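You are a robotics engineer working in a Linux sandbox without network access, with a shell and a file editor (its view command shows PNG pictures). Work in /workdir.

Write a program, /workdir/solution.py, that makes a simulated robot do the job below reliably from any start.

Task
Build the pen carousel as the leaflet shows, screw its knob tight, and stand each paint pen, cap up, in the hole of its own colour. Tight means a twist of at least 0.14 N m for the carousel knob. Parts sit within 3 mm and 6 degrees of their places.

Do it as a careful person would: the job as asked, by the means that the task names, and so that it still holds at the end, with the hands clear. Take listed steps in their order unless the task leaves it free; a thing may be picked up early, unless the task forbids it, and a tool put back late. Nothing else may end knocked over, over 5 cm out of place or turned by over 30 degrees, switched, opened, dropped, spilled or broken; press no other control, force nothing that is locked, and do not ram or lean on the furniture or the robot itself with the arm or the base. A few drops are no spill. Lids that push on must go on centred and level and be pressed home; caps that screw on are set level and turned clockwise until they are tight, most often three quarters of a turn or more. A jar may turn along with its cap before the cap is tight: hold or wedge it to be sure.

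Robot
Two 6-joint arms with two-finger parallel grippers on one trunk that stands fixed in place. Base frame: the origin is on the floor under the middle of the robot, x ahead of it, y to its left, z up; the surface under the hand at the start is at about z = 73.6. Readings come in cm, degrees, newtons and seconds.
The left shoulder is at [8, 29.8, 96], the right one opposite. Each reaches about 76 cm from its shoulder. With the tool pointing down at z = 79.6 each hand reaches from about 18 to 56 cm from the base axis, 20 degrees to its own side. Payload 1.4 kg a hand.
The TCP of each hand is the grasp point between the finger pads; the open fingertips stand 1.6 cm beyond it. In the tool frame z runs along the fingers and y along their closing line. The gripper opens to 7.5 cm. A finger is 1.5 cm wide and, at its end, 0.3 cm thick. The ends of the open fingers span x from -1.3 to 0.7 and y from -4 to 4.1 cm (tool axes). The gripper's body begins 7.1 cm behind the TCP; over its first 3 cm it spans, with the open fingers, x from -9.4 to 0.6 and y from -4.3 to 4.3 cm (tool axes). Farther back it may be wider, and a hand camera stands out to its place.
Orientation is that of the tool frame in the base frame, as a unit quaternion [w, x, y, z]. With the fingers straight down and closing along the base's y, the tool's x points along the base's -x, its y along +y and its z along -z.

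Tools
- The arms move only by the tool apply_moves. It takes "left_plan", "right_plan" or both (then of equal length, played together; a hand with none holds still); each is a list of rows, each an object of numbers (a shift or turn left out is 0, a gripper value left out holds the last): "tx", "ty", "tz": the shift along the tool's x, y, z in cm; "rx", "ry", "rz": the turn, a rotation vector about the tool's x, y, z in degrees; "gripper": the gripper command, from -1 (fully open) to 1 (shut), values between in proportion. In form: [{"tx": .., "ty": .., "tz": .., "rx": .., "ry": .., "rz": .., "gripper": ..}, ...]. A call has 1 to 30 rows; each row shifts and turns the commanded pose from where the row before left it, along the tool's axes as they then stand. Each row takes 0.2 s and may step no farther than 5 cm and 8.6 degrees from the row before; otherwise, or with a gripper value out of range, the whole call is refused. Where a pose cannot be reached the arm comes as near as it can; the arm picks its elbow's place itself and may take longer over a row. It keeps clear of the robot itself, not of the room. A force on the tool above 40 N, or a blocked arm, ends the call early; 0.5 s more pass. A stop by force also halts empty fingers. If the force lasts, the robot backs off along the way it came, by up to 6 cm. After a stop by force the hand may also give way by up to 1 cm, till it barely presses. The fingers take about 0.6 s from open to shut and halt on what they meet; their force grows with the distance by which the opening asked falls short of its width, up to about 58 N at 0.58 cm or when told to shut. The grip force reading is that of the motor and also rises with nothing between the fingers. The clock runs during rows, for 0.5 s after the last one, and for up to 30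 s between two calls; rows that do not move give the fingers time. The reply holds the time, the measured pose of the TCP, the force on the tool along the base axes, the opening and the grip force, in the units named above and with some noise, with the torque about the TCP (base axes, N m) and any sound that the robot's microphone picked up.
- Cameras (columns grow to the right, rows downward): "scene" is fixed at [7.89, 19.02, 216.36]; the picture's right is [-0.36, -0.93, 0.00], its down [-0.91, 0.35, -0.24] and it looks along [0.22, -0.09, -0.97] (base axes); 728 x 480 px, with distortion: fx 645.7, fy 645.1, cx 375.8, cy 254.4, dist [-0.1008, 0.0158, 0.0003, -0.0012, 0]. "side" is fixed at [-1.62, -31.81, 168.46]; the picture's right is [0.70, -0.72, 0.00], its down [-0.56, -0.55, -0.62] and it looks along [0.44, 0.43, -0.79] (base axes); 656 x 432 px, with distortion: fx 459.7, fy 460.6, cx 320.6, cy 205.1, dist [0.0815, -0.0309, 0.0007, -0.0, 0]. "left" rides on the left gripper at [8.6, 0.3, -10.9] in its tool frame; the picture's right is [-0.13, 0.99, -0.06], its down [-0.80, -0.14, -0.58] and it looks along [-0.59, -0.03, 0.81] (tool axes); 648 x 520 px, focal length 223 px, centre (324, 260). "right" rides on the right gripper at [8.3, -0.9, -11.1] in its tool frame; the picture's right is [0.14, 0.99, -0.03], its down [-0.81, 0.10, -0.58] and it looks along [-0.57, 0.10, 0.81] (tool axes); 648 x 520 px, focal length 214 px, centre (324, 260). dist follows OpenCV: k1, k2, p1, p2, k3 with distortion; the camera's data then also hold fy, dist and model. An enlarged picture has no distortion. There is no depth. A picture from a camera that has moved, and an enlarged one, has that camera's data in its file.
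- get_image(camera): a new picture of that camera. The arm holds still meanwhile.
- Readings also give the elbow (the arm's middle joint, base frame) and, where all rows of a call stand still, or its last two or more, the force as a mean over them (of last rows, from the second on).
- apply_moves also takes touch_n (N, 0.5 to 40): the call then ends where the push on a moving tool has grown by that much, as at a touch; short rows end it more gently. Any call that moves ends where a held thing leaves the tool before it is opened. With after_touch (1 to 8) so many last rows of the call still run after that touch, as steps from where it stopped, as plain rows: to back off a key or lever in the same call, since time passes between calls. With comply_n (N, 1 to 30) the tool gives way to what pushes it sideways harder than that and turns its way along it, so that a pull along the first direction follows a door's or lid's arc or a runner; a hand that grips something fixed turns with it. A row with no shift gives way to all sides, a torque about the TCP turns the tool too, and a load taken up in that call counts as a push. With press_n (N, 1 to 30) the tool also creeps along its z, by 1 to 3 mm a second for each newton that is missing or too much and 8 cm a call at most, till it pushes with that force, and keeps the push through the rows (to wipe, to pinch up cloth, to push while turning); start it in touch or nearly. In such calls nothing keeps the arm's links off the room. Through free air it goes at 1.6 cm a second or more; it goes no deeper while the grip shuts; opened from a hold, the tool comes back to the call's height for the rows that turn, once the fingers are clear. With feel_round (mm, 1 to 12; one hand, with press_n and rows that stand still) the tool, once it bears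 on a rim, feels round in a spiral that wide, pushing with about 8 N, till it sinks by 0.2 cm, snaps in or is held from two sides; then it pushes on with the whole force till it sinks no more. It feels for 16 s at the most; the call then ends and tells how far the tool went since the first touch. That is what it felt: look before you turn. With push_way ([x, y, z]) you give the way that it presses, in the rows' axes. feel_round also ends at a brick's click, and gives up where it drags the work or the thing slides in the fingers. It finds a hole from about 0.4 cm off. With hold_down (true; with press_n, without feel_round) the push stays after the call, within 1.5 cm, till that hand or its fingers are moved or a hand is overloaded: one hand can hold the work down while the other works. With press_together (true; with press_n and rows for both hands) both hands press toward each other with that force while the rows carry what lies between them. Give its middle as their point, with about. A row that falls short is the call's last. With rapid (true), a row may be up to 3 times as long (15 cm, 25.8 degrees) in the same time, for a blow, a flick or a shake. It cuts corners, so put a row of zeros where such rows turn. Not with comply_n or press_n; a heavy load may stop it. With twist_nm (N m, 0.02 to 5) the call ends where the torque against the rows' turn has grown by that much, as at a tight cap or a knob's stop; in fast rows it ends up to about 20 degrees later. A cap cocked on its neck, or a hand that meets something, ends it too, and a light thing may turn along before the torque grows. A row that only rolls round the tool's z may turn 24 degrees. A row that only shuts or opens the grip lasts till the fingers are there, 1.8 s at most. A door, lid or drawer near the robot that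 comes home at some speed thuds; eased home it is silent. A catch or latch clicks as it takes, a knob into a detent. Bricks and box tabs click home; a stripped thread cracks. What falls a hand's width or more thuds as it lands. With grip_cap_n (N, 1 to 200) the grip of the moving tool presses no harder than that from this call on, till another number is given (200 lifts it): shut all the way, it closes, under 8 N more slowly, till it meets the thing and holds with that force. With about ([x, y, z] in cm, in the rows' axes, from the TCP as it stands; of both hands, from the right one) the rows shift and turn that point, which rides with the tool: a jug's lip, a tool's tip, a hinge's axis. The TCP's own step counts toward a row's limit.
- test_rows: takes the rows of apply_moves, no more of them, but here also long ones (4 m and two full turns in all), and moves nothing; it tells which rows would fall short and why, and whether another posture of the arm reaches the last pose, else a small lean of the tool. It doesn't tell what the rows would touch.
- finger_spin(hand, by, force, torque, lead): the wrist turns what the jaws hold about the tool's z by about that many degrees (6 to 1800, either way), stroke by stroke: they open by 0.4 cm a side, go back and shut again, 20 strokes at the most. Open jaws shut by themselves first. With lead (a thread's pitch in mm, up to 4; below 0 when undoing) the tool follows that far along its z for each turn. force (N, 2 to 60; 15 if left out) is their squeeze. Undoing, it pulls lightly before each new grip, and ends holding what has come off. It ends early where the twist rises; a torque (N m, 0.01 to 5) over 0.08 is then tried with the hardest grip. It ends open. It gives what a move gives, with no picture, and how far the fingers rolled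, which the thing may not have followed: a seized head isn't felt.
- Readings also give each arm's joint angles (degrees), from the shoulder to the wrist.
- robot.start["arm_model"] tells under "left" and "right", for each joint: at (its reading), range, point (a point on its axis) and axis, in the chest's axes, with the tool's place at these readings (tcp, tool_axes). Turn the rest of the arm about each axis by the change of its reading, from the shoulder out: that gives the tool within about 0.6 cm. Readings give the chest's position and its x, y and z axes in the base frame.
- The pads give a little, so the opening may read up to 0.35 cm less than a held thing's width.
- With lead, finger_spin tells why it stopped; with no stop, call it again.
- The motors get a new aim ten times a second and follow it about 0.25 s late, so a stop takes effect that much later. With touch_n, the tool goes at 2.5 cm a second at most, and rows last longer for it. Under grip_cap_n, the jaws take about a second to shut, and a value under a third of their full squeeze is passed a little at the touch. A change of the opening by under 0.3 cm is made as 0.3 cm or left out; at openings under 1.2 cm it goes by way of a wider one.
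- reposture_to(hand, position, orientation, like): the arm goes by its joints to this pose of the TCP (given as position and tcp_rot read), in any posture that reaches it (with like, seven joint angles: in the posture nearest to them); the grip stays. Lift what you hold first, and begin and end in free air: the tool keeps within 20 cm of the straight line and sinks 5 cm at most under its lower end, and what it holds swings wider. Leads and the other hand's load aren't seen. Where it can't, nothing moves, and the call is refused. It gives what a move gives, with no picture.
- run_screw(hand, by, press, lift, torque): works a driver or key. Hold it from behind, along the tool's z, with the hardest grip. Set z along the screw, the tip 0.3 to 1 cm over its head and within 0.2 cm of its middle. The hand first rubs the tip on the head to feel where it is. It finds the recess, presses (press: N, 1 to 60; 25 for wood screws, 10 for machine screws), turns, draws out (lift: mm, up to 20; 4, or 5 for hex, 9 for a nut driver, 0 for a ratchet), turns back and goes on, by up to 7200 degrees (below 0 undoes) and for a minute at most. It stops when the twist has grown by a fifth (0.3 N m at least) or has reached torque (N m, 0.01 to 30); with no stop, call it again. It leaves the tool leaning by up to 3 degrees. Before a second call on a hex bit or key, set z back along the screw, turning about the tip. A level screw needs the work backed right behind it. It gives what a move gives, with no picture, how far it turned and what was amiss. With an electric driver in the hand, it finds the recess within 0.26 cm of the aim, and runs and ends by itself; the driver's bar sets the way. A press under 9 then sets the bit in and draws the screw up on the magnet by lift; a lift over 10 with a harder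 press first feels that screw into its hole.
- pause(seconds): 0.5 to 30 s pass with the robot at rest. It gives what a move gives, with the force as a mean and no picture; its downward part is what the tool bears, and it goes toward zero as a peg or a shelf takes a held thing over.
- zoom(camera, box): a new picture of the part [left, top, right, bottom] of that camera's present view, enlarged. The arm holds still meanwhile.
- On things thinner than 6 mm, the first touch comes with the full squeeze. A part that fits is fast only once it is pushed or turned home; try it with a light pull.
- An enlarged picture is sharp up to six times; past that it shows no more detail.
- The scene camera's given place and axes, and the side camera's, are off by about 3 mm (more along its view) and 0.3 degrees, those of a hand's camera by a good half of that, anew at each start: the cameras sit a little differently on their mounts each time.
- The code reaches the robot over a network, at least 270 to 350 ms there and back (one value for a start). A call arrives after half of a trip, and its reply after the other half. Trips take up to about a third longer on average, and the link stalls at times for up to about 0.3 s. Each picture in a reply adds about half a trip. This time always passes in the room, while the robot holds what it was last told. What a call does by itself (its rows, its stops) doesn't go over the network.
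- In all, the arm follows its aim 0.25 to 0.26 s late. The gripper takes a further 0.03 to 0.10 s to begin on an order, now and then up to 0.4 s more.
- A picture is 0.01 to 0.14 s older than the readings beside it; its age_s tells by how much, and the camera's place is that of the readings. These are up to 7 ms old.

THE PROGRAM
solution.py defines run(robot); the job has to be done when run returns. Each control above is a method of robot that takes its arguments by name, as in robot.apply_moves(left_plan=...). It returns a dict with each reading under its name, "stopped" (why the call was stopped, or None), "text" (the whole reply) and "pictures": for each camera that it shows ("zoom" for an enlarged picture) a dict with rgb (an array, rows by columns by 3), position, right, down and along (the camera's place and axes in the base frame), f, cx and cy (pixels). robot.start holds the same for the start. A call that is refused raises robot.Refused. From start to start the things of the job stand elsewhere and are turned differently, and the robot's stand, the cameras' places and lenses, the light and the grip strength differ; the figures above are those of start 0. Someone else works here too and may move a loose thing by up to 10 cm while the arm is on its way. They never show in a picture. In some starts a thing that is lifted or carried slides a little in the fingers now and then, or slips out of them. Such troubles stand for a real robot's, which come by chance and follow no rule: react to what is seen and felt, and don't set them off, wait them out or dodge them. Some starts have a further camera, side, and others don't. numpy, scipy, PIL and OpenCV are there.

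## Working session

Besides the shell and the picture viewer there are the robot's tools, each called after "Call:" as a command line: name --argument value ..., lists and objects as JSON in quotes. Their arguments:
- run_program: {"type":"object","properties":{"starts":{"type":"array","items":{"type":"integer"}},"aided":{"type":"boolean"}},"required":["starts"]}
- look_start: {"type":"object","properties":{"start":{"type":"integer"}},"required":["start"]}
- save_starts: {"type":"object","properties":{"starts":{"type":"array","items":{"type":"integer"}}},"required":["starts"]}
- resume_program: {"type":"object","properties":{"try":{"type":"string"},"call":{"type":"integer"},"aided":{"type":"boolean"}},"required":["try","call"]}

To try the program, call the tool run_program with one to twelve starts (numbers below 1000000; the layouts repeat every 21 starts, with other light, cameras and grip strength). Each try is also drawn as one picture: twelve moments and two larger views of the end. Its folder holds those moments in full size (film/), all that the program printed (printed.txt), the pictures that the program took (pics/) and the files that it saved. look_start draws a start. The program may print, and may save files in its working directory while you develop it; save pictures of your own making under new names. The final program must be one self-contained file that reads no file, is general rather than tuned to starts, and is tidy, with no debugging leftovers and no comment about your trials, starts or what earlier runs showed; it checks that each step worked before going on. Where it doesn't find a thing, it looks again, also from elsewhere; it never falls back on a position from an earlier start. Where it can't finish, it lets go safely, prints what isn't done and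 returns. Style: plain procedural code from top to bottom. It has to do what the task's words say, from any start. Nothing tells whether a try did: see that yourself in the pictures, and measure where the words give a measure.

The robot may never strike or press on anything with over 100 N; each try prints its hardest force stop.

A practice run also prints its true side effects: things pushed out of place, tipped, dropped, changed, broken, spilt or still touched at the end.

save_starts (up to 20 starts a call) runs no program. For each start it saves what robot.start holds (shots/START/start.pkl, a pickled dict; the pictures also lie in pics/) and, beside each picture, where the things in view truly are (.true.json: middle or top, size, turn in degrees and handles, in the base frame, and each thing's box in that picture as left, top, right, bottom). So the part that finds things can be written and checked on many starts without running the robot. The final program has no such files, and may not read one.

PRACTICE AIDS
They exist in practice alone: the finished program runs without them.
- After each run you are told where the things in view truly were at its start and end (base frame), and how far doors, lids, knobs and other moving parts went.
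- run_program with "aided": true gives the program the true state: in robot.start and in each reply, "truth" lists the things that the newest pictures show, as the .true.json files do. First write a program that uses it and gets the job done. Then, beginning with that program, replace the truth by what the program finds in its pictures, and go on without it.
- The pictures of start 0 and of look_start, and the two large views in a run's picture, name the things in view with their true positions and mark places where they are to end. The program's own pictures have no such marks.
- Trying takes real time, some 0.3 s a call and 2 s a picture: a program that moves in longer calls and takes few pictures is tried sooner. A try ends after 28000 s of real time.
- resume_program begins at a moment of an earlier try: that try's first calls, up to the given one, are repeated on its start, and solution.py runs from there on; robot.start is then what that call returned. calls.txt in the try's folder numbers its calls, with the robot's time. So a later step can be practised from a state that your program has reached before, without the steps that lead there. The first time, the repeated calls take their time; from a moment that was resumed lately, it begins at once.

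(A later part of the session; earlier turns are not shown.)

```bash
cd /workdir; cat src/00_head.py src/10_geom.py src/20_motion.py src/25_gripper.py src/30_pictures.py
```

```text
"""Builds the pen carousel, screws its knob tight and stands the twelve paint pens in it.

Lengths are in cm and angles in degrees. A pose is a 4 x 4 matrix. The state of the job lives in one
namespace, `job`, that the functions hand to each other.
"""
from types import SimpleNamespace

import cv2
import numpy as np
from scipy.ndimage import gaussian_filter
from scipy.optimize import linear_sum_assignment
from scipy.spatial import ConvexHull

cv2.setNumThreads(1)

SIDE = {"left": 1, "right": -1}
OTHER = {"left": "right", "right": "left"}
UP = np.array([0.0, 0.0, 1.0])
WIDE_OPEN = 7.5
TABLE_Z = 73.8  # roughly; the cameras measure the true height
GRIP_FORCE = 20  # N
TIGHT = 0.14  # N m
RANDOM = np.random.default_rng(0)


# ---------------------------------------------------------------- poses and arm kinematics

TOOL_DOWN = np.diag([-1.0, 1.0, -1.0, 1.0])
JOINT_LOW = np.array([-140.0, -85.0, -62.0, -174.0, -84.0, -114.0])
JOINT_HIGH = np.array([140.0, 115.0, 80.0, -4.0, 84.0, 114.0])


def norm(v):
    return np.linalg.norm(v, axis=-1)


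def unit(v):
    return v / np.maximum(norm(v), 1e-12)[..., None]


def wrap(angle):
    return (angle + 180) % 360 - 180


def heading(angle):
    a = np.radians(angle)
    return np.stack([np.cos(a), np.sin(a), 0 * a], -1)


def bearing_of(v):
    return np.degrees(np.arctan2(v[..., 1], v[..., 0]))


def grid(xs, ys):
    return np.dstack([*np.meshgrid(xs, ys), np.zeros((len(ys), len(xs)))])


def shift(v):
    v = np.asarray(v, float)
    pose = np.tile(np.eye(4), v.shape[:-1] + (1, 1))
    pose[..., :3, 3] = v
    return pose


def turn(axis, angle):
    i, j = {"x": (1, 2), "y": (2, 0), "z": (0, 1)}[axis]
    a = np.radians(angle)
    pose = np.tile(np.eye(4), np.shape(a) + (1, 1))
    pose[..., i, i] = pose[..., j, j] = np.cos(a)
    pose[..., j, i] = np.sin(a)
    pose[..., i, j] = -np.sin(a)
    return pose


def to_pose(six):
    """The pose for a shift and a rotation vector."""
    pose = shift(six[:3])
    pose[:3, :3] = cv2.Rodrigues(np.radians(np.asarray(six[3:6], float)))[0]
    return pose


def to_six(pose):
    return np.r_[pose[:3, 3], np.degrees(cv2.Rodrigues(pose[:3, :3].copy())[0][:, 0])]


def inv(pose):
    back = shift(-(pose[..., None, :3, 3] @ pose[..., :3, :3])[..., 0, :])
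    back[..., :3, :3] = np.swapaxes(pose[..., :3, :3], -1, -2)
    return back


def apply(pose, points):
    return np.asarray(points, float) @ pose[:3, :3].T + pose[:3, 3]


def apply_all(poses, points):
    return points @ np.swapaxes(poses[..., :3, :3], -1, -2) + poses[..., None, :3, 3]


def lifted(pose, height):
    return shift(np.multiply.outer(height, UP)) @ pose


def swing(a, b):
    """The least rotation that takes direction a to direction b."""
    axis = np.cross(a, b) + 1e-9 * np.cross(a, [0.6, 0.8, 0.0])
    return to_pose(np.r_[0, 0, 0, unit(axis) * angle_between(a, b)])


def angle_between(a, b):
    return np.degrees(np.arctan2(norm(np.cross(a, b)), np.dot(a, b)))


def about(point, rotation):
    return shift(point) @ rotation @ shift(-np.asarray(point))


def spun_like(pose, model):
    """The pose of a round thing, spun about its own axis to be most like another."""
    return shift(pose[:3, 3]) @ swing(model[:3, 2], pose[:3, 2]) @ shift(-model[:3, 3]) @ model


def tool_pose(point, yaw, lean):
    """The tool at a point, closing level, its fingers leaning from straight down toward the heading yaw."""
    return shift(point) @ turn("z", yaw) @ turn("y", -np.asarray(lean)) @ TOOL_DOWN


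def shoulder(hand):
    return np.array([6.0, 30.0 * SIDE[hand], 96.0])


def arm_pose(hand, joints):
    a = np.moveaxis(np.asarray(joints, float), -1, 0)
    return (shift(shoulder(hand)) @ turn("z", a[0]) @ shift([2, 0, 0]) @ turn("y", a[1]) @ shift([0, 0, 26.4])
            @ turn("y", a[2]) @ shift([24.5, 0, 6]) @ turn("y", a[3]) @ shift([0, 0, -7.4])
            @ turn("x", a[4]) @ turn("z", a[5]) @ shift([-4.4, 0, -16.63]) @ TOOL_DOWN)


def arm_joints(hand, pose):
    """The joint angles for a tool pose; where it is out of reach, those of the arm stretched toward it."""
    wrist = pose[..., :3, :] @ [-4.4, 0, -16.63, 1] - shoulder(hand)
    waist = bearing_of(wrist)
    m = turn("z", -waist) @ pose @ TOOL_DOWN
    pitch = np.arctan2(m[..., 0, 2], m[..., 2, 2])
    side = -np.arcsin(np.clip(m[..., 1, 2], -1, 1))
    roll = np.arctan2(m[..., 1, 0], m[..., 1, 1])
    out, up = norm(wrist[..., :2]) - 2 + 7.4 * np.sin(pitch), wrist[..., 2] + 7.4 * np.cos(pitch)
    upper, fore, span = 26.4, np.hypot(24.5, 6), np.hypot(out, up)
    elbow = np.arccos(np.clip((span ** 2 - upper ** 2 - fore ** 2) / (2 * upper * fore), -1, 1)) - np.arctan2(24.5, 6)
    lift = np.arctan2(out, up) - np.arccos(np.clip((span ** 2 + upper ** 2 - fore ** 2) / (2 * span * upper), -1, 1))
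    return np.stack([waist, *np.degrees([lift, elbow, pitch - lift - elbow, side, roll])], -1)


def joint_room(hand, pose):
    """How many degrees the joint nearest to its limit has left at a pose; negative where out of reach."""
    joints = arm_joints(hand, pose)
    return np.minimum(joints - JOINT_LOW, JOINT_HIGH - joints).min(-1)


# How far an arm's errors spread: shift and turn of its base, the joints' offsets, their gains, the sag of three joints,
# the waist's play, and shift and turn of the tool.
ERROR_SPREAD = np.r_[0.5, 0.4, 0.5, 0.4, 0.8, 0.8, 0.8, 0.5, 0.5, 3, 2, 2, [0.15] * 6, [0.25] * 3, 0.04, [0.3] * 6]


def true_pose(hand, errors, joints, play):
    """Where the tool truly is at these joint readings; play (-1 to 1) tells which way the waist last turned."""
    joints = np.asarray(joints, float)
    upper, fore, wrist = np.radians(np.moveaxis(np.cumsum(joints[..., 1:4], -1), -1, 0))
    on_wrist = -12 * np.sin(wrist)
    on_elbow = on_wrist + 34 * np.cos(fore) + 8 * np.sin(fore)
    load = np.stack([on_elbow / 50 + np.sin(upper), on_elbow / 50, on_wrist / 12], -1)
    bent = joints * ([1, 1, 1, 1, 0.992, 1] + errors[12:18] / 50) + errors[6:12]
    bent[..., 1:4] += (errors[18:21] + [0.3, 0.1, 0.3]) * load
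    bent[..., 0] -= (errors[21] + 0.1) * play
    # The base's error makes up for the wrist's offset. It acts through the joints, so it fades as the arm stretches.
    base = about(shoulder(hand), to_pose(np.r_[errors[0] + 0.42 * errors[9], errors[1:6]] / 1000))
    change = 1000 * (arm_joints(hand, base @ arm_pose(hand, joints)) - joints)
    bent += change / np.maximum(abs(change).max(-1, keepdims=True) / 8, 1)
    return arm_pose(hand, bent) @ to_pose(errors[22:])


# ---------------------------------------------------------------- moving

ROW_GRAIN = np.array([100, 100, 100, 10, 10, 10])  # steps to a cm or degree; the robot rounds finer rows off


def read_pose(reply, hand):
    w, *axis = reply[hand + "_tcp_rot"]
    angle = 2 * np.degrees(np.arctan2(norm(axis), w))
    return to_pose(np.r_[reply[hand + "_position"], unit(np.array(axis)) * angle])


def take_readings(job, reply):
    job.reply = reply
    for hand in SIDE:
        joints = arm_joints(hand, read_pose(reply, hand))
        job.play[hand] = np.clip(job.play[hand] + 10 * (joints[0] - job.joints.get(hand, joints)[0]), -1, 1)
        job.joints[hand] = joints


def gap(job, hand):
    return job.reply[hand + "_finger_gap"]


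def tool_now(job, hand):
    return true_pose(hand, job.errors[hand], job.joints[hand], job.play[hand])


def tool_error(job, hand, reading):
    """How the tool truly sits against a pose that the arm reads."""
    joints = np.maximum(arm_joints(hand, reading), JOINT_LOW)
    return inv(arm_pose(hand, joints)) @ true_pose(hand, job.errors[hand], joints, job.play[hand])


def reading_for(job, hand, pose):
    """The pose that the arm reads when its tool truly is at this one."""
    reading = pose
    for _ in range(4):
        reading = pose @ inv(tool_error(job, hand, reading))
    return reading


def aim_of(job, hand):
    """The true pose that the tool has last been sent to."""
    return job.command[hand] @ tool_error(job, hand, job.command[hand])


def in_steps(poses, step):
    """The way through some poses, without the first, in straight steps of at most that length."""
    steps = []
    for start, end in zip(poses, poses[1:]):
        change = to_six(inv(start) @ end)
        count = int(max(norm(change[:3]) / step, norm(change[3:]) / min(8, 6 * step))) + 1
        steps += [start @ to_pose(change * (i + 1) / count) for i in range(count)]
    return np.array(steps)


def stay_put(job, hand):
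    """Makes the measured pose the commanded one, which a move that ends early may leave anywhere along its way."""
    reply, job.command[hand] = job.reply, read_pose(job.reply, hand)
    if "now the measured one" not in reply["text"]:
        job.robot.reposture_to(hand=hand, position=reply[hand + "_position"], orientation=reply[hand + "_tcp_rot"],
                               like=reply[hand + "_joint angles"])


def send(job, hand, readings, opening=None, **options):
    """Runs a hand through a list of commanded poses; tells whether it got to the end."""
    for first in range(0, len(readings), 30):
        rows, line = [], [job.command[hand]]
        for pose in readings[first:first + 30]:
            change = np.round(to_six(inv(line[-1]) @ pose) * ROW_GRAIN) / ROW_GRAIN
            line.append(line[-1] @ to_pose(change))
            rows.append(dict(zip(("tx", "ty", "tz", "rx", "ry", "rz"), change.tolist())))
            if opening is not None:
                rows[-1]["gripper"] = float(np.clip(1 - 2 * opening / WIDE_OPEN, -1, 1))
        try:
            take_readings(job, job.robot.apply_moves(**{hand + "_plan": rows}, **options))
            job.command[hand], behind = line[-1], norm(line[-1][:3, 3] - job.reply[hand + "_position"])
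            if job.reply["stopped"] or "out of reach" in job.reply["text"] or behind > 3:
                stay_put(job, hand)
                return False
        except job.robot.Refused:
            return False
    return True


def joint_path(job, hand, start, end):
    """Poses along the way between two on which all joints turn evenly."""
    a, b = arm_joints(hand, reading_for(job, hand, np.array([start, end])))
    strides = np.diff(arm_pose(hand, np.linspace(a, b, 9)), axis=0)
    count = int(8 * max(norm(strides[:, :3, 3]).max() / 2.7, norm(strides[:, :3, :3]).max() / 0.11)) + 2
    return true_pose(hand, job.errors[hand], np.linspace(a, b, count), job.play[hand])


def glide(job, hand, poses, step=3.0, **options):
    """Moves the tool in straight lines through true poses; tells whether it got to the end."""
    return send(job, hand, in_steps([job.command[hand], *reading_for(job, hand, np.array(poses))], step), **options)


def nudge(job, hand, way, step=0.5, **options):
    """Shifts the commanded pose along the base's axes."""
    return send(job, hand, in_steps([job.command[hand], shift(way) @ job.command[hand]], step), **options)


def above_command(job, hand):
    return job.reply[hand + "_position"][2] - job.command[hand][2, 3]


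def held_up(job, hand):
    """Whether the tool stays farther above its command than the joints' friction explains."""
    return job.reply["stopped"] or above_command(job, hand) > 0.95


def sink_to(job, hand, pose, near, point=(0, 0, 0)):
    """Sinks in ever shorter steps, making up for the joints' lag, till a point of the tool is that near to its place.

    Going down all the time keeps the friction in the joints the same. Gives the height that is left over.
    """
    for attempt in range(10):
        miss = apply(pose, point) - apply(tool_now(job, hand), point)
        deflected = attempt and norm(miss[:2]) > 0.85
        if deflected or held_up(job, hand) or max(norm(miss[:2]), -miss[2] / 1.5) < near * (1 + attempt / 6):
            break
        nudge(job, hand, np.clip(0.8 * miss, [-0.6, -0.6, -2.5], [0.6, 0.6, 0]), touch_n=6)
    return -miss[2]


def set_fingers(job, hand, opening, **options):
    send(job, hand, [job.command[hand]] * 2, opening, **options)


# ---------------------------------------------------------------- the gripper's shape

def convex(corners):
    hull = ConvexHull(corners)
    return SimpleNamespace(corners=hull.points, faces=np.unique(hull.equations.round(4), axis=0))


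def block(xs, ys, zs):
    return convex([(x, y, z) for x in xs for y in ys for z in zs])


def finger_piece(*cuts):
    """A piece of a finger between two cuts (z, least x, thickness), with y counted from its pad."""
    return convex([(x, y, z) for z, back, thick in cuts for x in (back, 0.6) for y in (0, thick)])


FINGER = [finger_piece((1.5, -0.9, 0.3), (-1.5, -3.6, 0.85)), finger_piece((-1.5, -3.6, 0.85), (-5.5, -9.4, 2.6)),
          finger_piece((-5.5, -10, 2.6), (-7.1, -10, 2.6))]
HAND_BODY = [block((-9.6, 0.7), (-4.3, 4.3), (-10.5, -6.3)), block((-7.4, -1.4), (-3, 3), (-20, -10)),
             block((-2, 10.5), (-2.1, 2.1), (-14.1, -10.5))]


def gripper_corners(opening):
    finger = np.vstack([piece.corners for piece in FINGER]) + [0, opening / 2, 0]
    return np.vstack([finger, finger * [1, -1, 1]] + [piece.corners for piece in HAND_BODY])


def trunk_room(readings):
    """How far the hand, and its camera's line of sight to the fingertips, stay from the trunk and shoulders."""
    balls = np.array([(x, side * y, z, radius) for side in (1, -1) for x, y, z, radius in
                      [(9.3, 0.3, -12.3, 1.8), (-0.4, 3.4, 0.1, 2.5), (-6.6, 2.6, -7.0, 5.3), (-0.7, 4.7, -5.2, 2.9),
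                       (7.0, 0, -8.7, 0.4), (5.5, 0, -6.6, 0.4), (4.0, 0, -4.5, 0.4), (2.5, 0, -2.4, 0.4)]])
    x, y, z = np.moveaxis(apply_all(readings, balls[:, :3]), -1, 0)
    trunk = norm(np.maximum(np.stack([x - 15.5, abs(y) - 42.2, abs(z - 81.25) - 4.05], -1), 0))
    shoulders = norm(np.stack([x - 5.7, abs(y) - 30, np.maximum(abs(z - 90.25) - 4.95, 0)], -1)) - 6
    return (np.minimum(trunk, shoulders) - balls[:, 3]).min(-1)


def gripper_distance(points, opening):
    """How far points, given in the tool's axes, lie outside the gripper."""
    mirrored = np.stack([points[..., 0], np.abs(points[..., 1]) - opening / 2, points[..., 2]], -1)
    return np.min([(p @ piece.faces[:, :3].T + piece.faces[:, 3]).max(-1)
                   for p, pieces in ((mirrored, FINGER), (points, HAND_BODY)) for piece in pieces], 0)


def behind_hands(hands, eye, points):
    """Which points a gripper hides from the eye; hands are pairs of a tool pose and an opening."""
    hidden = np.zeros(len(points), bool)
    for tool, opening in hands:
        frames = [(shift([0, -opening / 2, 0]) @ np.diag([1, side, 1, 1]) @ inv(tool), FINGER) for side in (1, -1)]
        for frame, pieces in frames + [(inv(tool), HAND_BODY[:2])]:
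            start, way = apply(frame, points), (eye - points) @ frame[:3, :3].T
            for piece in pieces:
                rate = way @ piece.faces[:, :3].T + 1e-12
                crossing = (0.12 - start @ piece.faces[:, :3].T - piece.faces[:, 3]) / rate
                hidden |= np.where(rate < 0, crossing, 0).max(1) < np.where(rate > 0, crossing, 1).min(1)
    return hidden


# ---------------------------------------------------------------- pictures

def camera_pose(picture):
    pose = shift(picture["position"])
    u, _, v = np.linalg.svd(np.stack([picture[k] for k in ("right", "down", "along")], 1))
    pose[:3, :3] = u @ v
    return pose


def camera_now(job, camera):
    return tool_now(job, camera) @ job.true_mount[camera] if camera in SIDE else job.true_mount[camera]


def take_view(job, camera, box=None):
    """A picture with all that is needed to measure in it."""
    if box is None:
        picture = job.robot.get_image(camera=camera)["pictures"][camera]
    else:
        picture = job.robot.zoom(camera=camera, box=[int(round(b)) for b in box])["pictures"]["zoom"]
    view = SimpleNamespace(camera=camera, rgb=np.ascontiguousarray(picture["rgb"]), f=picture["f"],
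                           centre=np.array([picture["cx"], picture["cy"]]) - 0.5, screens=[])
    if camera in SIDE:
        view.joints = job.joints[camera] = arm_joints(camera, camera_pose(picture) @ inv(job.mount[camera]))
        view.play = job.play[camera]
    view.pose = camera_now(job, camera)
    view.hands = [(tool_now(job, hand), gap(job, hand)) for hand in SIDE]
    return view


def full_pixels(job, camera, points):
    """Where points lie in a camera's whole, distorted picture."""
    lens, local = job.lenses[camera], apply(inv(camera_now(job, camera)), points)
    flat = local[..., :2] / np.maximum(local[..., 2:], 0.1)
    square = norm(flat)[..., None] ** 2
    k1, k2 = lens.get("dist", (0, 0))[:2]
    return lens["f"] * flat * (1 + k1 * square + k2 * square ** 2) + [lens["cx"], lens["cy"]]


def look_at(job, camera, point, radius):
    """An enlarged view of the ball round a point."""
    size = np.array(job.lenses[camera]["rgb"].shape[1::-1], float)
    axes = camera_now(job, camera)[:3, :3].T
    pixels = np.clip(full_pixels(job, camera, point + radius * np.r_[axes, -axes]), 0, size)
    span = size * np.clip((np.ptp(pixels, axis=0) / size).max(), 1 / 6, 1)
    corner = np.clip((pixels.min(0) + pixels.max(0) - span) / 2, 0, size - span)
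    return take_view(job, camera, np.r_[corner, corner + span])


def project(view, points):
    """Pixel indices of points in a view."""
    local = (np.asarray(points, float) - view.pose[:3, 3]) @ view.pose[:3, :3]
    return view.f * local[..., :2] / np.maximum(local[..., 2:], 0.1) + view.centre


def rays(view, pixels):
    flat = (np.asarray(pixels, float) - view.centre) / view.f
    return unit(flat @ view.pose[:3, :2].T + view.pose[:3, 2])


def at_height(view, points, z):
    """Where the camera's rays through points meet the height z."""
    eye = view.pose[:3, 3]
    way = np.asarray(points, float) - eye
    return eye + way * ((z - eye[2]) / way[..., 2])[..., None]


def sample(image, pixels):
    count = pixels.size // 2
    rows = np.zeros((count // 512 + 1, 512, 2), np.float32)
    rows.reshape(-1, 2)[:count] = pixels.reshape(-1, 2)
    values = cv2.remap(image, rows, None, cv2.INTER_LINEAR).reshape(512 * len(rows), -1)
    return values[:count].reshape(pixels.shape[:-1] + image.shape[2:])


def in_picture(view, pixels, margin=2):
    height, width = view.rgb.shape[:2]
    return ((pixels > margin) & (pixels < np.array([width, height]) - 1 - margin)).all(-1)


def altered(view, **changes):
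    return SimpleNamespace(**{**vars(view), **changes})


def pixels_per_cm(view, point):
    return view.f / max((point - view.pose[:3, 3]) @ view.pose[:3, 2], 3)


def nearest_views(views, point, radius, count):
    """Cut-outs round a point from the views that show it largest."""
    cuts = []
    for view in sorted(views, key=lambda v: norm(v.pose[:3, 3] - point) / v.f):
        middle, half = project(view, point), (1.3 * radius + 1.5) * pixels_per_cm(view, point)
        wanted = len(cuts) < count and in_picture(view, middle, half / 3)
        if wanted and not behind_hands(view.hands, view.pose[:3, 3], point[None])[0]:
            low, high = np.maximum(middle - half, 0).astype(int), (middle + half).astype(int)
            cuts.append(altered(view, rgb=view.rgb[low[1]:high[1], low[0]:high[0]].copy(), centre=view.centre - low))
    return cuts


def grey(rgb):
    return cv2.cvtColor(rgb, cv2.COLOR_RGB2GRAY)


PLAN_CORNER, PLAN_STEP, PLAN_SIZE = np.array([12.0, -62.0]), 0.1, (700, 1440)


def plan_view(view, image, z):
    """An image of the view, redrawn as a plan of the table at height z: x along its columns, y along its rows."""
    table = np.c_[PLAN_STEP * np.eye(3)[:, :2], np.r_[PLAN_CORNER, z] - view.pose[:3, 3]]
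    lens = np.array([[view.f, 0, view.centre[0]], [0, view.f, view.centre[1]], [0, 0, 1]])
    warp = lens @ view.pose[:3, :3].T @ table
    plan = cv2.warpPerspective(image, warp, PLAN_SIZE, flags=cv2.INTER_LINEAR | cv2.WARP_INVERSE_MAP)
    plan[warp[2, 0] * np.arange(PLAN_SIZE[0]) + warp[2, 2] < -warp[2, 1] * np.arange(PLAN_SIZE[1])[:, None]] = 0
    return plan


def from_plan(pixels, z):
    xy = PLAN_CORNER + PLAN_STEP * np.asarray(pixels, float)
    return np.concatenate([xy, np.full(xy.shape[:-1] + (1,), z)], -1)


def under_camera(view, radius):
    """A mask of the plan: the table within that radius of the spot below a view's camera."""
    middle = ((view.pose[:2, 3] - PLAN_CORNER) / PLAN_STEP).astype(int).tolist()
    return cv2.circle(np.zeros(PLAN_SIZE[::-1], np.uint8), middle, int(radius / PLAN_STEP), 1, -1)
```

```bash
cd /workdir; cat src/40_calib.py src/50_shapes.py src/55_parts.py
```

```text
# ---------------------------------------------------------------- calibration of the arms and cameras

def gripper_mask(views):
    """The pixels of a hand's camera that stay dark in all its views: the gripper itself."""
    brightest = np.sort([grey(v.rgb) for v in views], 0)[-2]
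    dark = cv2.morphologyEx((brightest < 0.7 * np.median(brightest)).astype(np.uint8), cv2.MORPH_OPEN, np.ones((3, 3)))
    return cv2.dilate(dark, np.ones((15, 15))) > 0


def features(view, hidden, z):
    """SIFT features of a view as it is and of its plan of the table: (pixels, descriptors, plan pixels) of each."""
    sift = cv2.SIFT_create(900, contrastThreshold=0.02, enable_precise_upscale=True)
    image, free = grey(view.rgb), np.uint8(~hidden)
    near = under_camera(view, 0.2 * view.f) & cv2.erode(plan_view(view, free, z), np.ones((15, 15)))
    x, y, w, h = cv2.boundingRect(near)
    window = np.s_[y:y + max(h, 16), x:x + max(w, 16)]
    found = []
    for on_plan, picture, mask in ((False, image, free), (True, plan_view(view, image, z)[window], near[window])):
        keys, words = sift.detectAndCompute(picture, mask)
        spots = np.array([k.pt for k in keys]).reshape(-1, 2) + np.multiply(on_plan, [x, y])
        words = np.sqrt(words / words.sum(1, keepdims=True)) if keys else np.zeros((0, 128))
        found.append((project(view, from_plan(spots, z)) if on_plan else spots, np.float16(words), spots))
    return found


def match_features(view_a, view_b, a, b, on_plan):
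    """Pairs of indices of the features that look alike and fit one motion between the views."""
    if min(len(a[0]), len(b[0])) < 8:
        return []
    alike = np.float32(a[1]) @ np.float32(b[1]).T
    if on_plan:
        for k in (0, 1):
            alike[np.abs(np.float32(a[2][:, k, None]) - np.float32(b[2][:, k])) > 7 / PLAN_STEP] = 0.7
    rows = np.arange(len(alike))
    best, back = alike.argmax(1), alike.argmax(0)
    first = alike[rows, best]
    alike[rows, best] = 0
    rows = rows[(1 - first < 0.52 * (1 - alike.max(1))) & (back[best] == rows) & (first > 0.9)]
    if len(rows) < 10:
        return []
    flat_a, flat_b = (a[0][rows] - view_a.centre) / view_a.f, (b[0][best[rows]] - view_b.centre) / view_b.f
    fits = cv2.findEssentialMat(flat_a, flat_b, np.eye(3), cv2.RANSAC, 0.99, 0.004, 60)[1]
    if fits is None or fits.sum() < 10:
        return []
    return [(i, best[i]) for i in rows[fits[:, 0] > 0]]


def find_tracks(views, found):
    """Points seen in three or more views: their places, and rows of (view, point, pixel)."""
    parent = {}

    def root(key):
        while parent.setdefault(key, key) != key:
            key = parent[key]
        return key

    for i in range(len(views)):
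        for j in range(i):
            for kind in (0, 1) if views[i].camera in SIDE or views[j].camera in SIDE else ():
                for a, b in match_features(views[i], views[j], found[i][kind], found[j][kind], kind):
                    parent[root((i, *found[i][kind][0][a]))] = root((j, *found[j][kind][0][b]))
    tracks = {}
    for key in list(parent):
        tracks.setdefault(root(key), []).append(key)
    points, sightings = [], []
    for track in tracks.values():
        if len(track) < 3 or len({key[0] for key in track}) < len(track):
            continue
        eyes = np.array([views[key[0]].pose[:3, 3] for key in track])
        ways = np.array([rays(views[key[0]], key[1:]) for key in track])
        across = np.eye(3) - ways[:, :, None] * ways[:, None]
        point = np.linalg.solve(across.sum(0) + 1e-9 * np.eye(3), np.einsum("nij,nj->i", across, eyes))
        rays_meet = (unit(point - eyes) * ways).sum(1).min() > 0.99
        if rays_meet and norm(point - eyes).min() > 8 and (ways @ ways.T).min() < 0.99:
            sightings += [(key[0], len(points), *key[1:]) for key in track]
            points.append(point)
    return np.array(points), np.array(sightings)


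def view_poses(job, views, unknowns):
    """The cameras' true poses, given both arms' errors and the scene camera's in one vector."""
    poses = np.tile(job.mount["scene"] @ to_pose(unknowns[-6:]), (len(views), 1, 1))
    for hand, errors in zip(SIDE, unknowns[:-6].reshape(2, -1)):
        own = [i for i, v in enumerate(views) if v.camera == hand]
        joints, play = [views[i].joints for i in own], np.array([views[i].play for i in own])
        poses[own] = true_pose(hand, errors, joints, play) @ job.mount[hand]
    return poses


def adjust_bundle(job, views, points, sightings):
    """Fits the arms' and the scene camera's errors to the tracks; gives them and the median miss in pixels.

    Views from a stretched arm depend on the errors far from linearly, so they join once the others agree.
    """
    prior = np.r_[ERROR_SPREAD, ERROR_SPREAD, 0.25, 0.25, 0.4, 0.25, 0.25, 0.25] ** -2.0
    unknowns = np.zeros(len(prior))
    seen_in, seen = sightings[:, 0].astype(int), sightings[:, 1].astype(int)
    focal = np.array([v.f for v in views])[seen_in, None]
    flat = (sightings[:, 2:] - np.array([v.centre for v in views])[seen_in]) / focal
    gain = np.minimum(focal, 900)
    stretched = np.array([v.camera in SIDE and v.joints[2] < -30 for v in views])[seen_in]
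    for step in range(24):
        poses = view_poses(job, views, unknowns)
        if step % 2 == 0:
            rates = np.array([view_poses(job, views, unknowns + e) - poses for e in 1e-4 * np.eye(len(prior))]) * 1e4
            spin = rates[..., :3, :3] @ poses[:, :3, :3].transpose(0, 2, 1)
            by_unknown = np.dstack([rates[..., :3, 3], spin[..., [2, 0, 1], [1, 2, 0]]]).reshape(len(prior), -1)
        way, axes = points[seen] - poses[seen_in, :3, 3], poses[seen_in, :3, :3].transpose(0, 2, 1)
        local = np.einsum("nij,nj->ni", axes, way)
        depth = np.maximum(local[:, 2:], 3)
        miss = (local[:, :2] / depth - flat) * gain
        weight = np.where(stretched, 0.5 * (step > 11) / np.hypot(1, norm(miss) / 2),
                          1 / np.hypot(1, norm(miss) / max(0.5, 15 * 0.7 ** step)))[:, None]
        by_point = (axes[:, :2] - (local[:, :2] / depth)[..., None] * axes[:, 2:]) * (weight * gain / depth)[..., None]
        rows = np.concatenate([-by_point, np.cross(by_point, way[:, None]), by_point, (miss * weight)[..., None]], 2)
        products = rows.transpose(0, 2, 1) @ rows
        of_view, of_point = np.zeros((len(views), 6, 10)), np.zeros((len(points), 3, 4))
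        np.add.at(of_view, seen_in, products[:, :6])
        np.add.at(of_point, seen, products[:, 6:9, 6:])
        mixed = np.zeros((len(points), 3, len(views), 6))
        mixed[seen, :, seen_in] = products[:, 6:9, :6]
        mixed = np.concatenate([mixed.reshape(len(points), 3, -1), of_point[..., 3:]], 2)
        solved = np.linalg.inv(of_point[..., :3] + 1e-3 * np.eye(3)) @ mixed
        system = -mixed[..., :-1].reshape(3 * len(points), -1).T @ solved.reshape(3 * len(points), -1)
        for i, sums in enumerate(of_view):
            system[6 * i:6 * i + 6, 6 * i:6 * i + 6] += sums[:, :6]
            system[6 * i:6 * i + 6, -1] += sums[:, 9]
        change = -np.linalg.solve(by_unknown @ system[:, :-1] @ by_unknown.T + np.diag(prior),
                                  by_unknown @ system[:, -1] + prior * unknowns)
        change *= 1 if step < 12 else 0.5
        unknowns += change
        points = points - solved @ np.r_[change @ by_unknown, 1]
    return unknowns, np.median(norm(miss))


def finger_offset(job, hand, views):
    """The shift of the tool that puts the fingers where the hand's camera sees them."""
    corners = np.array([(0.6, 1.55, -3.2), (0.6, 0.83, -1.6), (0.6, 0.52, -0.3), (0.6, 0.24, 1.4), (0.6, -0.05, 1.4),
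                        (-0.9, 0.02, 1.45), (-3.6, 0.17, -1.5)]) + [0, WIDE_OPEN / 2, 0]
    points = np.linspace(corners[:-1], corners[1:], 8)[1:-1].reshape(-1, 3)
    tangents = np.tile(unit(np.diff(corners, axis=0)), (6, 1))
    fingers = SimpleNamespace(points=np.r_[points, points * [1, -1, 1]], tubes=np.zeros((0, 4)), pivot=0,
                              tangents=np.r_[tangents, tangents * [1, -1, 1]])
    bright = np.sort([grey(v.rgb) for v in views], 0)[-5:].mean(0).astype(np.uint8)
    view = altered(views[0], rgb=np.dstack([bright] * 3), pose=job.mount[hand], hands=[])
    return locate(fingers, [np.eye(4)], 1.0, [view], [0.25, 0.25, 0.3, 0, 0, 0, 0]).pose


def calibrate(job, views, others):
    """Learns from overlapping views how arms and cameras are off their readings, and corrects these and other views."""
    own = {hand: [v for v in views if v.camera == hand] for hand in SIDE}
    masks = {hand: gripper_mask(own[hand]) for hand in SIDE}
    found = [features(v, masks.get(v.camera, np.zeros(v.rgb.shape[:2], bool)), job.mat_z) for v in views]
    unknowns, miss = adjust_bundle(job, views, *find_tracks(views, found))
    job.true_mount["scene"] = job.mount["scene"] @ to_pose(unknowns[-6:])
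    for hand, errors in zip(SIDE, unknowns[:-6].reshape(2, -1)):
        offset = finger_offset(job, hand, own[hand])
        job.errors[hand] = np.r_[errors[:22], to_six(to_pose(errors[22:]) @ offset)]
        job.true_mount[hand] = inv(offset) @ job.mount[hand]
    for view, pose in zip(views + others, view_poses(job, views + others, unknowns)):
        view.pose = pose
        view.hands = [(pose @ inv(job.true_mount[view.camera]), WIDE_OPEN)] if view.camera in SIDE else []
    return miss < 0.8


# ---------------------------------------------------------------- fitting turned shapes to the edges in pictures

def make_shape(tubes, rims, marks=()):
    """A turned shape: tubes (bore, radius, bottom, top), visible rims (radius, z) and circles (x, y, z, radius)."""
    points, tangents = [], []
    for *middle, radius in [(0, 0, z, radius) for radius, z in rims] + list(marks):
        angles = np.linspace(0, 360, int(np.clip(36 * radius, 20, 120)), endpoint=False)
        points.append(middle + radius * heading(angles))
        tangents.append(heading(angles + 90))
    tubes = np.array(tubes, float)
    return SimpleNamespace(tubes=tubes, points=np.vstack(points), tangents=np.vstack(tangents),
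                           radius=tubes[:, 1].max(), height=tubes[:, 3].max(), pivot=tubes[:, 3].max() / 2)


def behind_shape(shape, eye, points):
    """Which points the shape hides from the eye, all in the shape's own axes."""
    bore, radius, bottom, top = (shape.tubes + [0.06, -0.06, 0.06, -0.06]).T[..., None]
    way = eye - points + 1e-9
    enter, leave = np.sort(np.clip([(z - points[:, 2]) / way[:, 2] for z in (bottom, top)], 0, 1), 0)
    nearest = np.clip(-(points * way)[:, :2].sum(1) / norm(way[:, :2]) ** 2, enter, leave)
    off_axis = norm(points[:, :2] + np.array([nearest, enter, leave])[..., None] * way[:, :2])
    return ((leave > enter) & (off_axis[0] < radius) & (off_axis.max(0) > bore)).any(0)


def outline(shape, placed, view):
    """The shape's edge points that a view can see, in the shape's axes, and their normals in the picture."""
    eye = apply(np.linalg.inv(placed), view.pose[:3, 3])
    points, tangents = [shape.points], [shape.tangents]
    for _, radius, bottom, top in shape.tubes:
        graze = np.degrees(np.arccos(min(1, radius / norm(eye[:2]))))
        for side in (-graze, graze) if graze > 20 else ():
            flank = radius * heading(bearing_of(eye) + side)
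            points.append(flank + np.outer(np.arange(bottom + 0.12, top - 0.08, 0.18), UP))
            tangents.append(0 * points[-1] + UP)
    points, tangents = np.vstack(points), np.vstack(tangents)
    seen = ~behind_shape(shape, eye, points) & in_picture(view, project(view, apply(placed, points)))
    points, tangents = points[seen], tangents[seen]
    world = apply(placed, points)
    seen = ~behind_hands(view.hands, view.pose[:3, 3], world)
    for other, its_place in view.screens:
        back = np.linalg.inv(its_place)
        seen &= ~behind_shape(other, apply(back, view.pose[:3, 3]), apply(back, world))
    along = unit(project(view, apply(placed, points + 0.01 * tangents)) - project(view, world))
    return points[seen], along[seen, ::-1] * [1, -1]


def sized(pose, scale):
    return pose * [scale, scale, scale, 1]


def slopes(rgb, blur):
    """The slopes of the three colours along the columns and along the rows, with dark tones spread out."""
    image = cv2.GaussianBlur(np.sqrt(np.float32(rgb) + 8) * 20, (0, 0), blur)
    return [cv2.Sobel(image, cv2.CV_32F, *order, scale=1 / 8) for order in ((1, 0), (0, 1))]


def edge_field(view, zoom):
    """The direction of the edges in the view at a reduced size, as the cosine and sine of twice their angle."""
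    across, down = slopes(cv2.resize(view.rgb, None, fx=zoom, fy=zoom, interpolation=cv2.INTER_AREA), 0.8)
    power = (across ** 2 + down ** 2).sum(2)
    power += 12 + 0.5 * cv2.dilate(power, np.ones((3, 3)))
    return 1.5 * np.dstack([(across ** 2 - down ** 2).sum(2), 2 * (across * down).sum(2)]) / power[..., None]


def doubled(normals):
    """The cosine and sine of twice the angle of each normal."""
    nx, ny = np.moveaxis(normals, -1, 0)
    return np.stack([nx ** 2 - ny ** 2, 2 * nx * ny], -1)


def rarity(normals):
    """Weights that let the few edges of one direction count against the many of another."""
    weights = (np.exp(4 * (doubled(normals) @ doubled(normals).T - 1)).sum(1) + 2) ** -0.7
    return weights / weights.mean()


def search_shape(shape, pose, scale, views, spread):
    """Tries poses within twice the spread of a guess; gives the one that best follows the edges, and its score."""
    middle = apply(pose, UP * scale * shape.pivot)
    outlines = [outline(shape, sized(pose, scale), view) for view in views]
    best, span = np.zeros((1, 6)), 2 * np.array(spread[:6])
    for count, grain in zip((1500, 600, 400, 300), (0.22, 0.12, 0.07) if len(views) > 2 else (0.1, 0.07, 0.05, 0.04)):
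        tries = RANDOM.choice(best, count) + span * RANDOM.uniform(-1, 1, (count, 6))
        turns = turn("x", tries[:, 3]) @ turn("y", tries[:, 4]) @ turn("z", tries[:, 5])
        moves = shift(middle + tries[:, :3]) @ turns @ shift(-middle)
        placed, scores = np.float32(moves @ sized(pose, scale)), np.zeros(count)
        for view, (points, normals) in zip(views, outlines):
            if len(points) < 8:
                continue
            some = np.s_[::len(points) // 160 + 1]
            zoom = min(1, 1 / (grain * pixels_per_cm(view, middle)))
            lens = np.c_[zoom * view.f * np.eye(3)[:, :2], np.r_[zoom * (view.centre + 0.5) - 0.5, 1]]
            to_pixels = np.float32(lens @ inv(view.pose)[:3]) @ placed
            spots = np.float32(np.c_[points, np.ones(len(points))][some]) @ to_pixels.transpose(0, 2, 1)
            edges = sample(edge_field(view, zoom), spots[..., :2] / spots[..., 2:]).reshape(count, -1)
            wanted = doubled(normals[some]) * rarity(normals[some])[:, None]
            scores += edges @ np.float32(wanted).ravel() / max(len(wanted), 30) / len(views)
        best, span = tries[np.argsort(-scores)[:count // 50]], span / 3
    return moves[scores.argmax()] @ pose, scores.max()


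def nearest_edges(gradient, pixels, normals, reach):
    """How far along each normal the best edge lies, in pixels, and how sure it is (0 to 1)."""
    steps = np.linspace(-1.3, 1.3, 2 * int(np.clip(1.5 * reach, 5, 20)) + 1) * reach
    across, down = (sample(g, pixels[:, None] + steps[:, None] * normals[:, None]) for g in gradient)
    nx, ny = normals.T[..., None, None]
    strength = norm(across * nx + down * ny)
    before, here, after = strength[:, :-2], strength[:, 1:-1], strength[:, 2:]
    straight = here > 2.2 * norm(down * nx - across * ny)[:, 1:-1]
    sure = np.where((here > before) & (here >= after) & straight, here ** 2 / (here ** 2 + 9), 0)
    best = np.arange(len(pixels)), (sure * here ** 0.3 * np.exp(-(steps[1:-1] / reach) ** 2)).argmax(1)
    peak = (after - before)[best] / (2 * np.maximum((2 * here - before - after)[best], 1e-3))
    return steps[1:-1][best[1]] + np.clip(peak, -1, 1) * (steps[1] - steps[0]), sure[best]


def fit_shape(shape, pose, scale, views, spread, reach=0.2):
    """Pulls a shape onto the edges within reach (cm) of it.

    spread tells how far it may shift and turn along the base's axes and by which share it may grow. Each view may be a
    little off by itself. The result holds pose, scale, the length of the edges found and their share in each view.
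    """
    gradients = [slopes(view.rgb, 1.0) for view in views]
    middle = apply(pose, UP * scale * shape.pivot)
    density = [pixels_per_cm(view, middle) for view in views]
    prior = (np.r_[spread, np.repeat(0.04 * np.array(density), 2)] + 1e-5) ** -2.0

    def placed(x):
        return about(middle, to_pose(x)) @ sized(pose, scale * (1 + x[6]))

    x = np.zeros(len(prior))
    for step, window in enumerate(np.r_[reach, np.geomspace(reach, 0.035, 8), 0.035]):
        if step % 4 == 0:
            outlines = [outline(shape, placed(x), view) for view in views]
        trials = np.array([placed(x[:7] + nudged) for nudged in 1e-4 * np.eye(8, 7, -1)])
        system, pull, found, length = np.diag(prior), -prior * x, np.zeros(len(views)), 0
        for i, (view, (points, normals)) in enumerate(zip(views, outlines)):
            if len(points) < 8:
                continue
            pixels = project(view, points @ trials[:, :3, :3].transpose(0, 2, 1) + trials[:, None, :3, 3])
            width = max(window * density[i], 1.6)
            miss, sure = nearest_edges(gradients[i], pixels[0] + x[7 + 2 * i:9 + 2 * i], normals, width)
            sure *= np.maximum(1 - (miss / (1.3 * width)) ** 2, 0) ** 2
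            rates = np.zeros((len(points), len(x)))
            rates[:, :7] = 1e4 * ((pixels[1:] - pixels[0]) * normals).sum(2).T
            rates[:, 7 + 2 * i:9 + 2 * i] = normals
            system += rates.T * sure @ rates / width ** 2
            pull += rates.T * sure @ miss / width ** 2
            found[i] = sure.sum() / max(len(points), 30)
            distinct = np.unique(np.round(pixels[0] / (0.15 * density[i])) @ [1, 1j], return_index=True)[1]
            length += 0.15 * (sure[distinct] > 0.3) @ rarity(normals[distinct])
        x += np.linalg.solve(system, pull)
    return SimpleNamespace(pose=about(middle, to_pose(x)) @ pose, scale=scale * (1 + x[6]), found=found, length=length)


def locate(shape, guesses, scale, views, spread):
    """Searches round each guessed pose and fits the shape at the best find."""
    finds = [search_shape(shape, guess, scale, views, spread) for guess in guesses]
    pose, _ = max(finds, key=lambda find: find[1])
    return fit_shape(shape, pose, scale, views, spread, 0.15)


# ---------------------------------------------------------------- the parts, at their nominal size

COLOURS = ["red", "orange", "yellow", "green", "teal", "blue", "purple", "pink", "brown", "black", "grey", "white"]
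PENS = [colour + " pen" for colour in COLOURS]
HOLES = 5.78 * heading(-30.0 * np.arange(12)) + 1.4 * UP
RACK_HOLES = np.array([(x, y, 0.35) for x in (-5, 0, 5) for y in (-2.5, 2.5)])
BORE, PITCH, MAT_THICKNESS = 0.55, 0.1, 1.15
SPINDLE_TOP, THREAD_START, PEN_SEAT, RACK_TOP = 15.4, 15.1, 3.2, 3.0

# The leaflet's order, and how high above the mat each part comes to rest.
SEATS = {"thrust bearing": 1.6, "pen tray": 2.6, "short spacer": 4.8, "colour wheel": 6.4, "long spacer": 9.2,
         "nib dish": 11.8, "brass collar": 13.4, "knob": 14.4}
LARGE = ["base", "pen tray", "colour wheel"]
REVERSIBLE = ["thrust bearing", "short spacer", "long spacer", "brass collar"]


def ring_shape(radius, height):
    rims = [(radius - 0.02, 0.025), (radius - 0.02, height - 0.02), (BORE + 0.1, 0), (BORE + 0.1, height)]
    return make_shape([(BORE, radius - 0.005, 0, height)], rims)


SHAPES = {
    "base": make_shape([(0, 5.47, 0.2, 0.8), (0, 0.5, 1.6, 14.3), (0, 0.29, 14.3, SPINDLE_TOP)],
                       [(5.47, 0.2), (5.47, 0.8), (0.2, SPINDLE_TOP)]),
    "thrust bearing": make_shape([(BORE, 1.5, 0, 0.35), (BORE, 1.4, 0, 1.0), (BORE, 1.5, 0.65, 1.0)],
                                 [(1.5, 0), (1.5, 0.35), (1.5, 0.65), (1.5, 1.0), (0.63, 0), (0.63, 1.0)]),
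    "pen tray": make_shape([(BORE, 7.22, 0, 0.6), (6.82, 7.22, 0.6, 1.0), (BORE, 1.4, 0.6, 2.2)],
                           [(7.14, 0.1), (7.14, 1.0), (6.82, 1.0), (6.82, 0.6), (1.4, 0.6), (1.38, 2.17), (0.53, 2.1)]),
    "short spacer": ring_shape(1.0, 1.6),
    "colour wheel": make_shape([(BORE, 7.3, 0, 1.4), (BORE, 1.4, 1.4, 2.8)],
                               [(7.3, 0), (7.3, 1.33), (2.4, 1.4), (1.4, 1.4), (1.38, 2.77), (0.53, 2.68)],
                               [(*hole, radius) for hole in HOLES for radius in (0.85, 1.27)]),
    "long spacer": ring_shape(1.0, 2.6),
    "nib dish": make_shape([(BORE, 1.8, 0, 0.18), (BORE, 2.55, 0.62, 0.8), (BORE, 1, 0.7, 1.6), (2.42, 2.7, 0.75, 1.6)],
                           [(0.65, 0), (1.8, 0), (2.7, 0.8), (2.7, 1.6), (2.42, 1.6), (1.0, 1.6), (0.65, 1.6)]),
    "brass collar": ring_shape(0.9, 1.0),
    "knob": make_shape([(0, 1.0, 0, 0.6), (0, 1.48, 0.6, 1.9), (0, 1.2, 1.9, 2.2)],
                       [(0.98, 0), (1.45, 0.6), (1.46, 1.9), (1.2, 2.2)]),
    **dict.fromkeys(PENS, make_shape([(0, 0.606, 0, 13.5)], [(0.59, 0), (0.606, 9.5), (0.606, 12.3), (0.56, 13.5)])),
}

# The colours of the parts against the grey mat, as logarithms: brightness, red over blue, green over both.
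TINTS = {"thrust bearing": (0.2, 0, -0.05), "pen tray": (0.15, 0.45, 0.05), "short spacer": (-0.85, 0, -0.05),
         "colour wheel": (0.15, 0.45, 0.05), "long spacer": (-0.85, 0, -0.05), "nib dish": (0.2, 0.05, -0.05),
         "brass collar": (-0.35, 1.0, 0.25), "knob": (-0.85, 0, -0.05)}
PEN_TINTS = np.array([(-0.38, 1.02, -0.45), (-0.17, 1.04, -0.02), (-0.12, 1.23, 0.47), (-0.44, 0.03, 0.5),
                      (-0.24, -0.89, 0.37), (-0.42, -0.94, -0.18), (-0.25, -0.35, -0.49), (0.18, 0.15, -0.36),
                      (-0.51, 0.38, -0.06), (-0.83, -0.02, -0.04), (-0.01, -0.04, -0.04), (0.42, -0.02, -0.03)])
TINTS.update(zip(PENS, PEN_TINTS))
TOP_LIGHT = np.array([0.28, 0, 0])  # how much brighter a pen is when it lies
BAND_TINT = np.array([0.27, -0.03, -0.03])

# Points along a pen; the last four lie on either side of its band's ends.
PEN_SPOTS = np.outer([0.3, 1, 2, 3.5, 5, 6.5, 8, 9.1, 9.9, 11.9, 12.8], UP)

# Where things are held: their width between the pads, and how high above their bottom the fingers end.
HOLDS = {"thrust bearing": (3.0, 0.18), "pen tray": (2.8, 0.85), "short spacer": (2.0, 0.28),
         "colour wheel": (2.8, 1.62), "long spacer": (2.0, 0.9), "nib dish": (5.4, 0.5), "brass collar": (1.8, 0.18),
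         "knob": (2.9, 0.7), **dict.fromkeys(PENS, (1.2, 11.3))}
```

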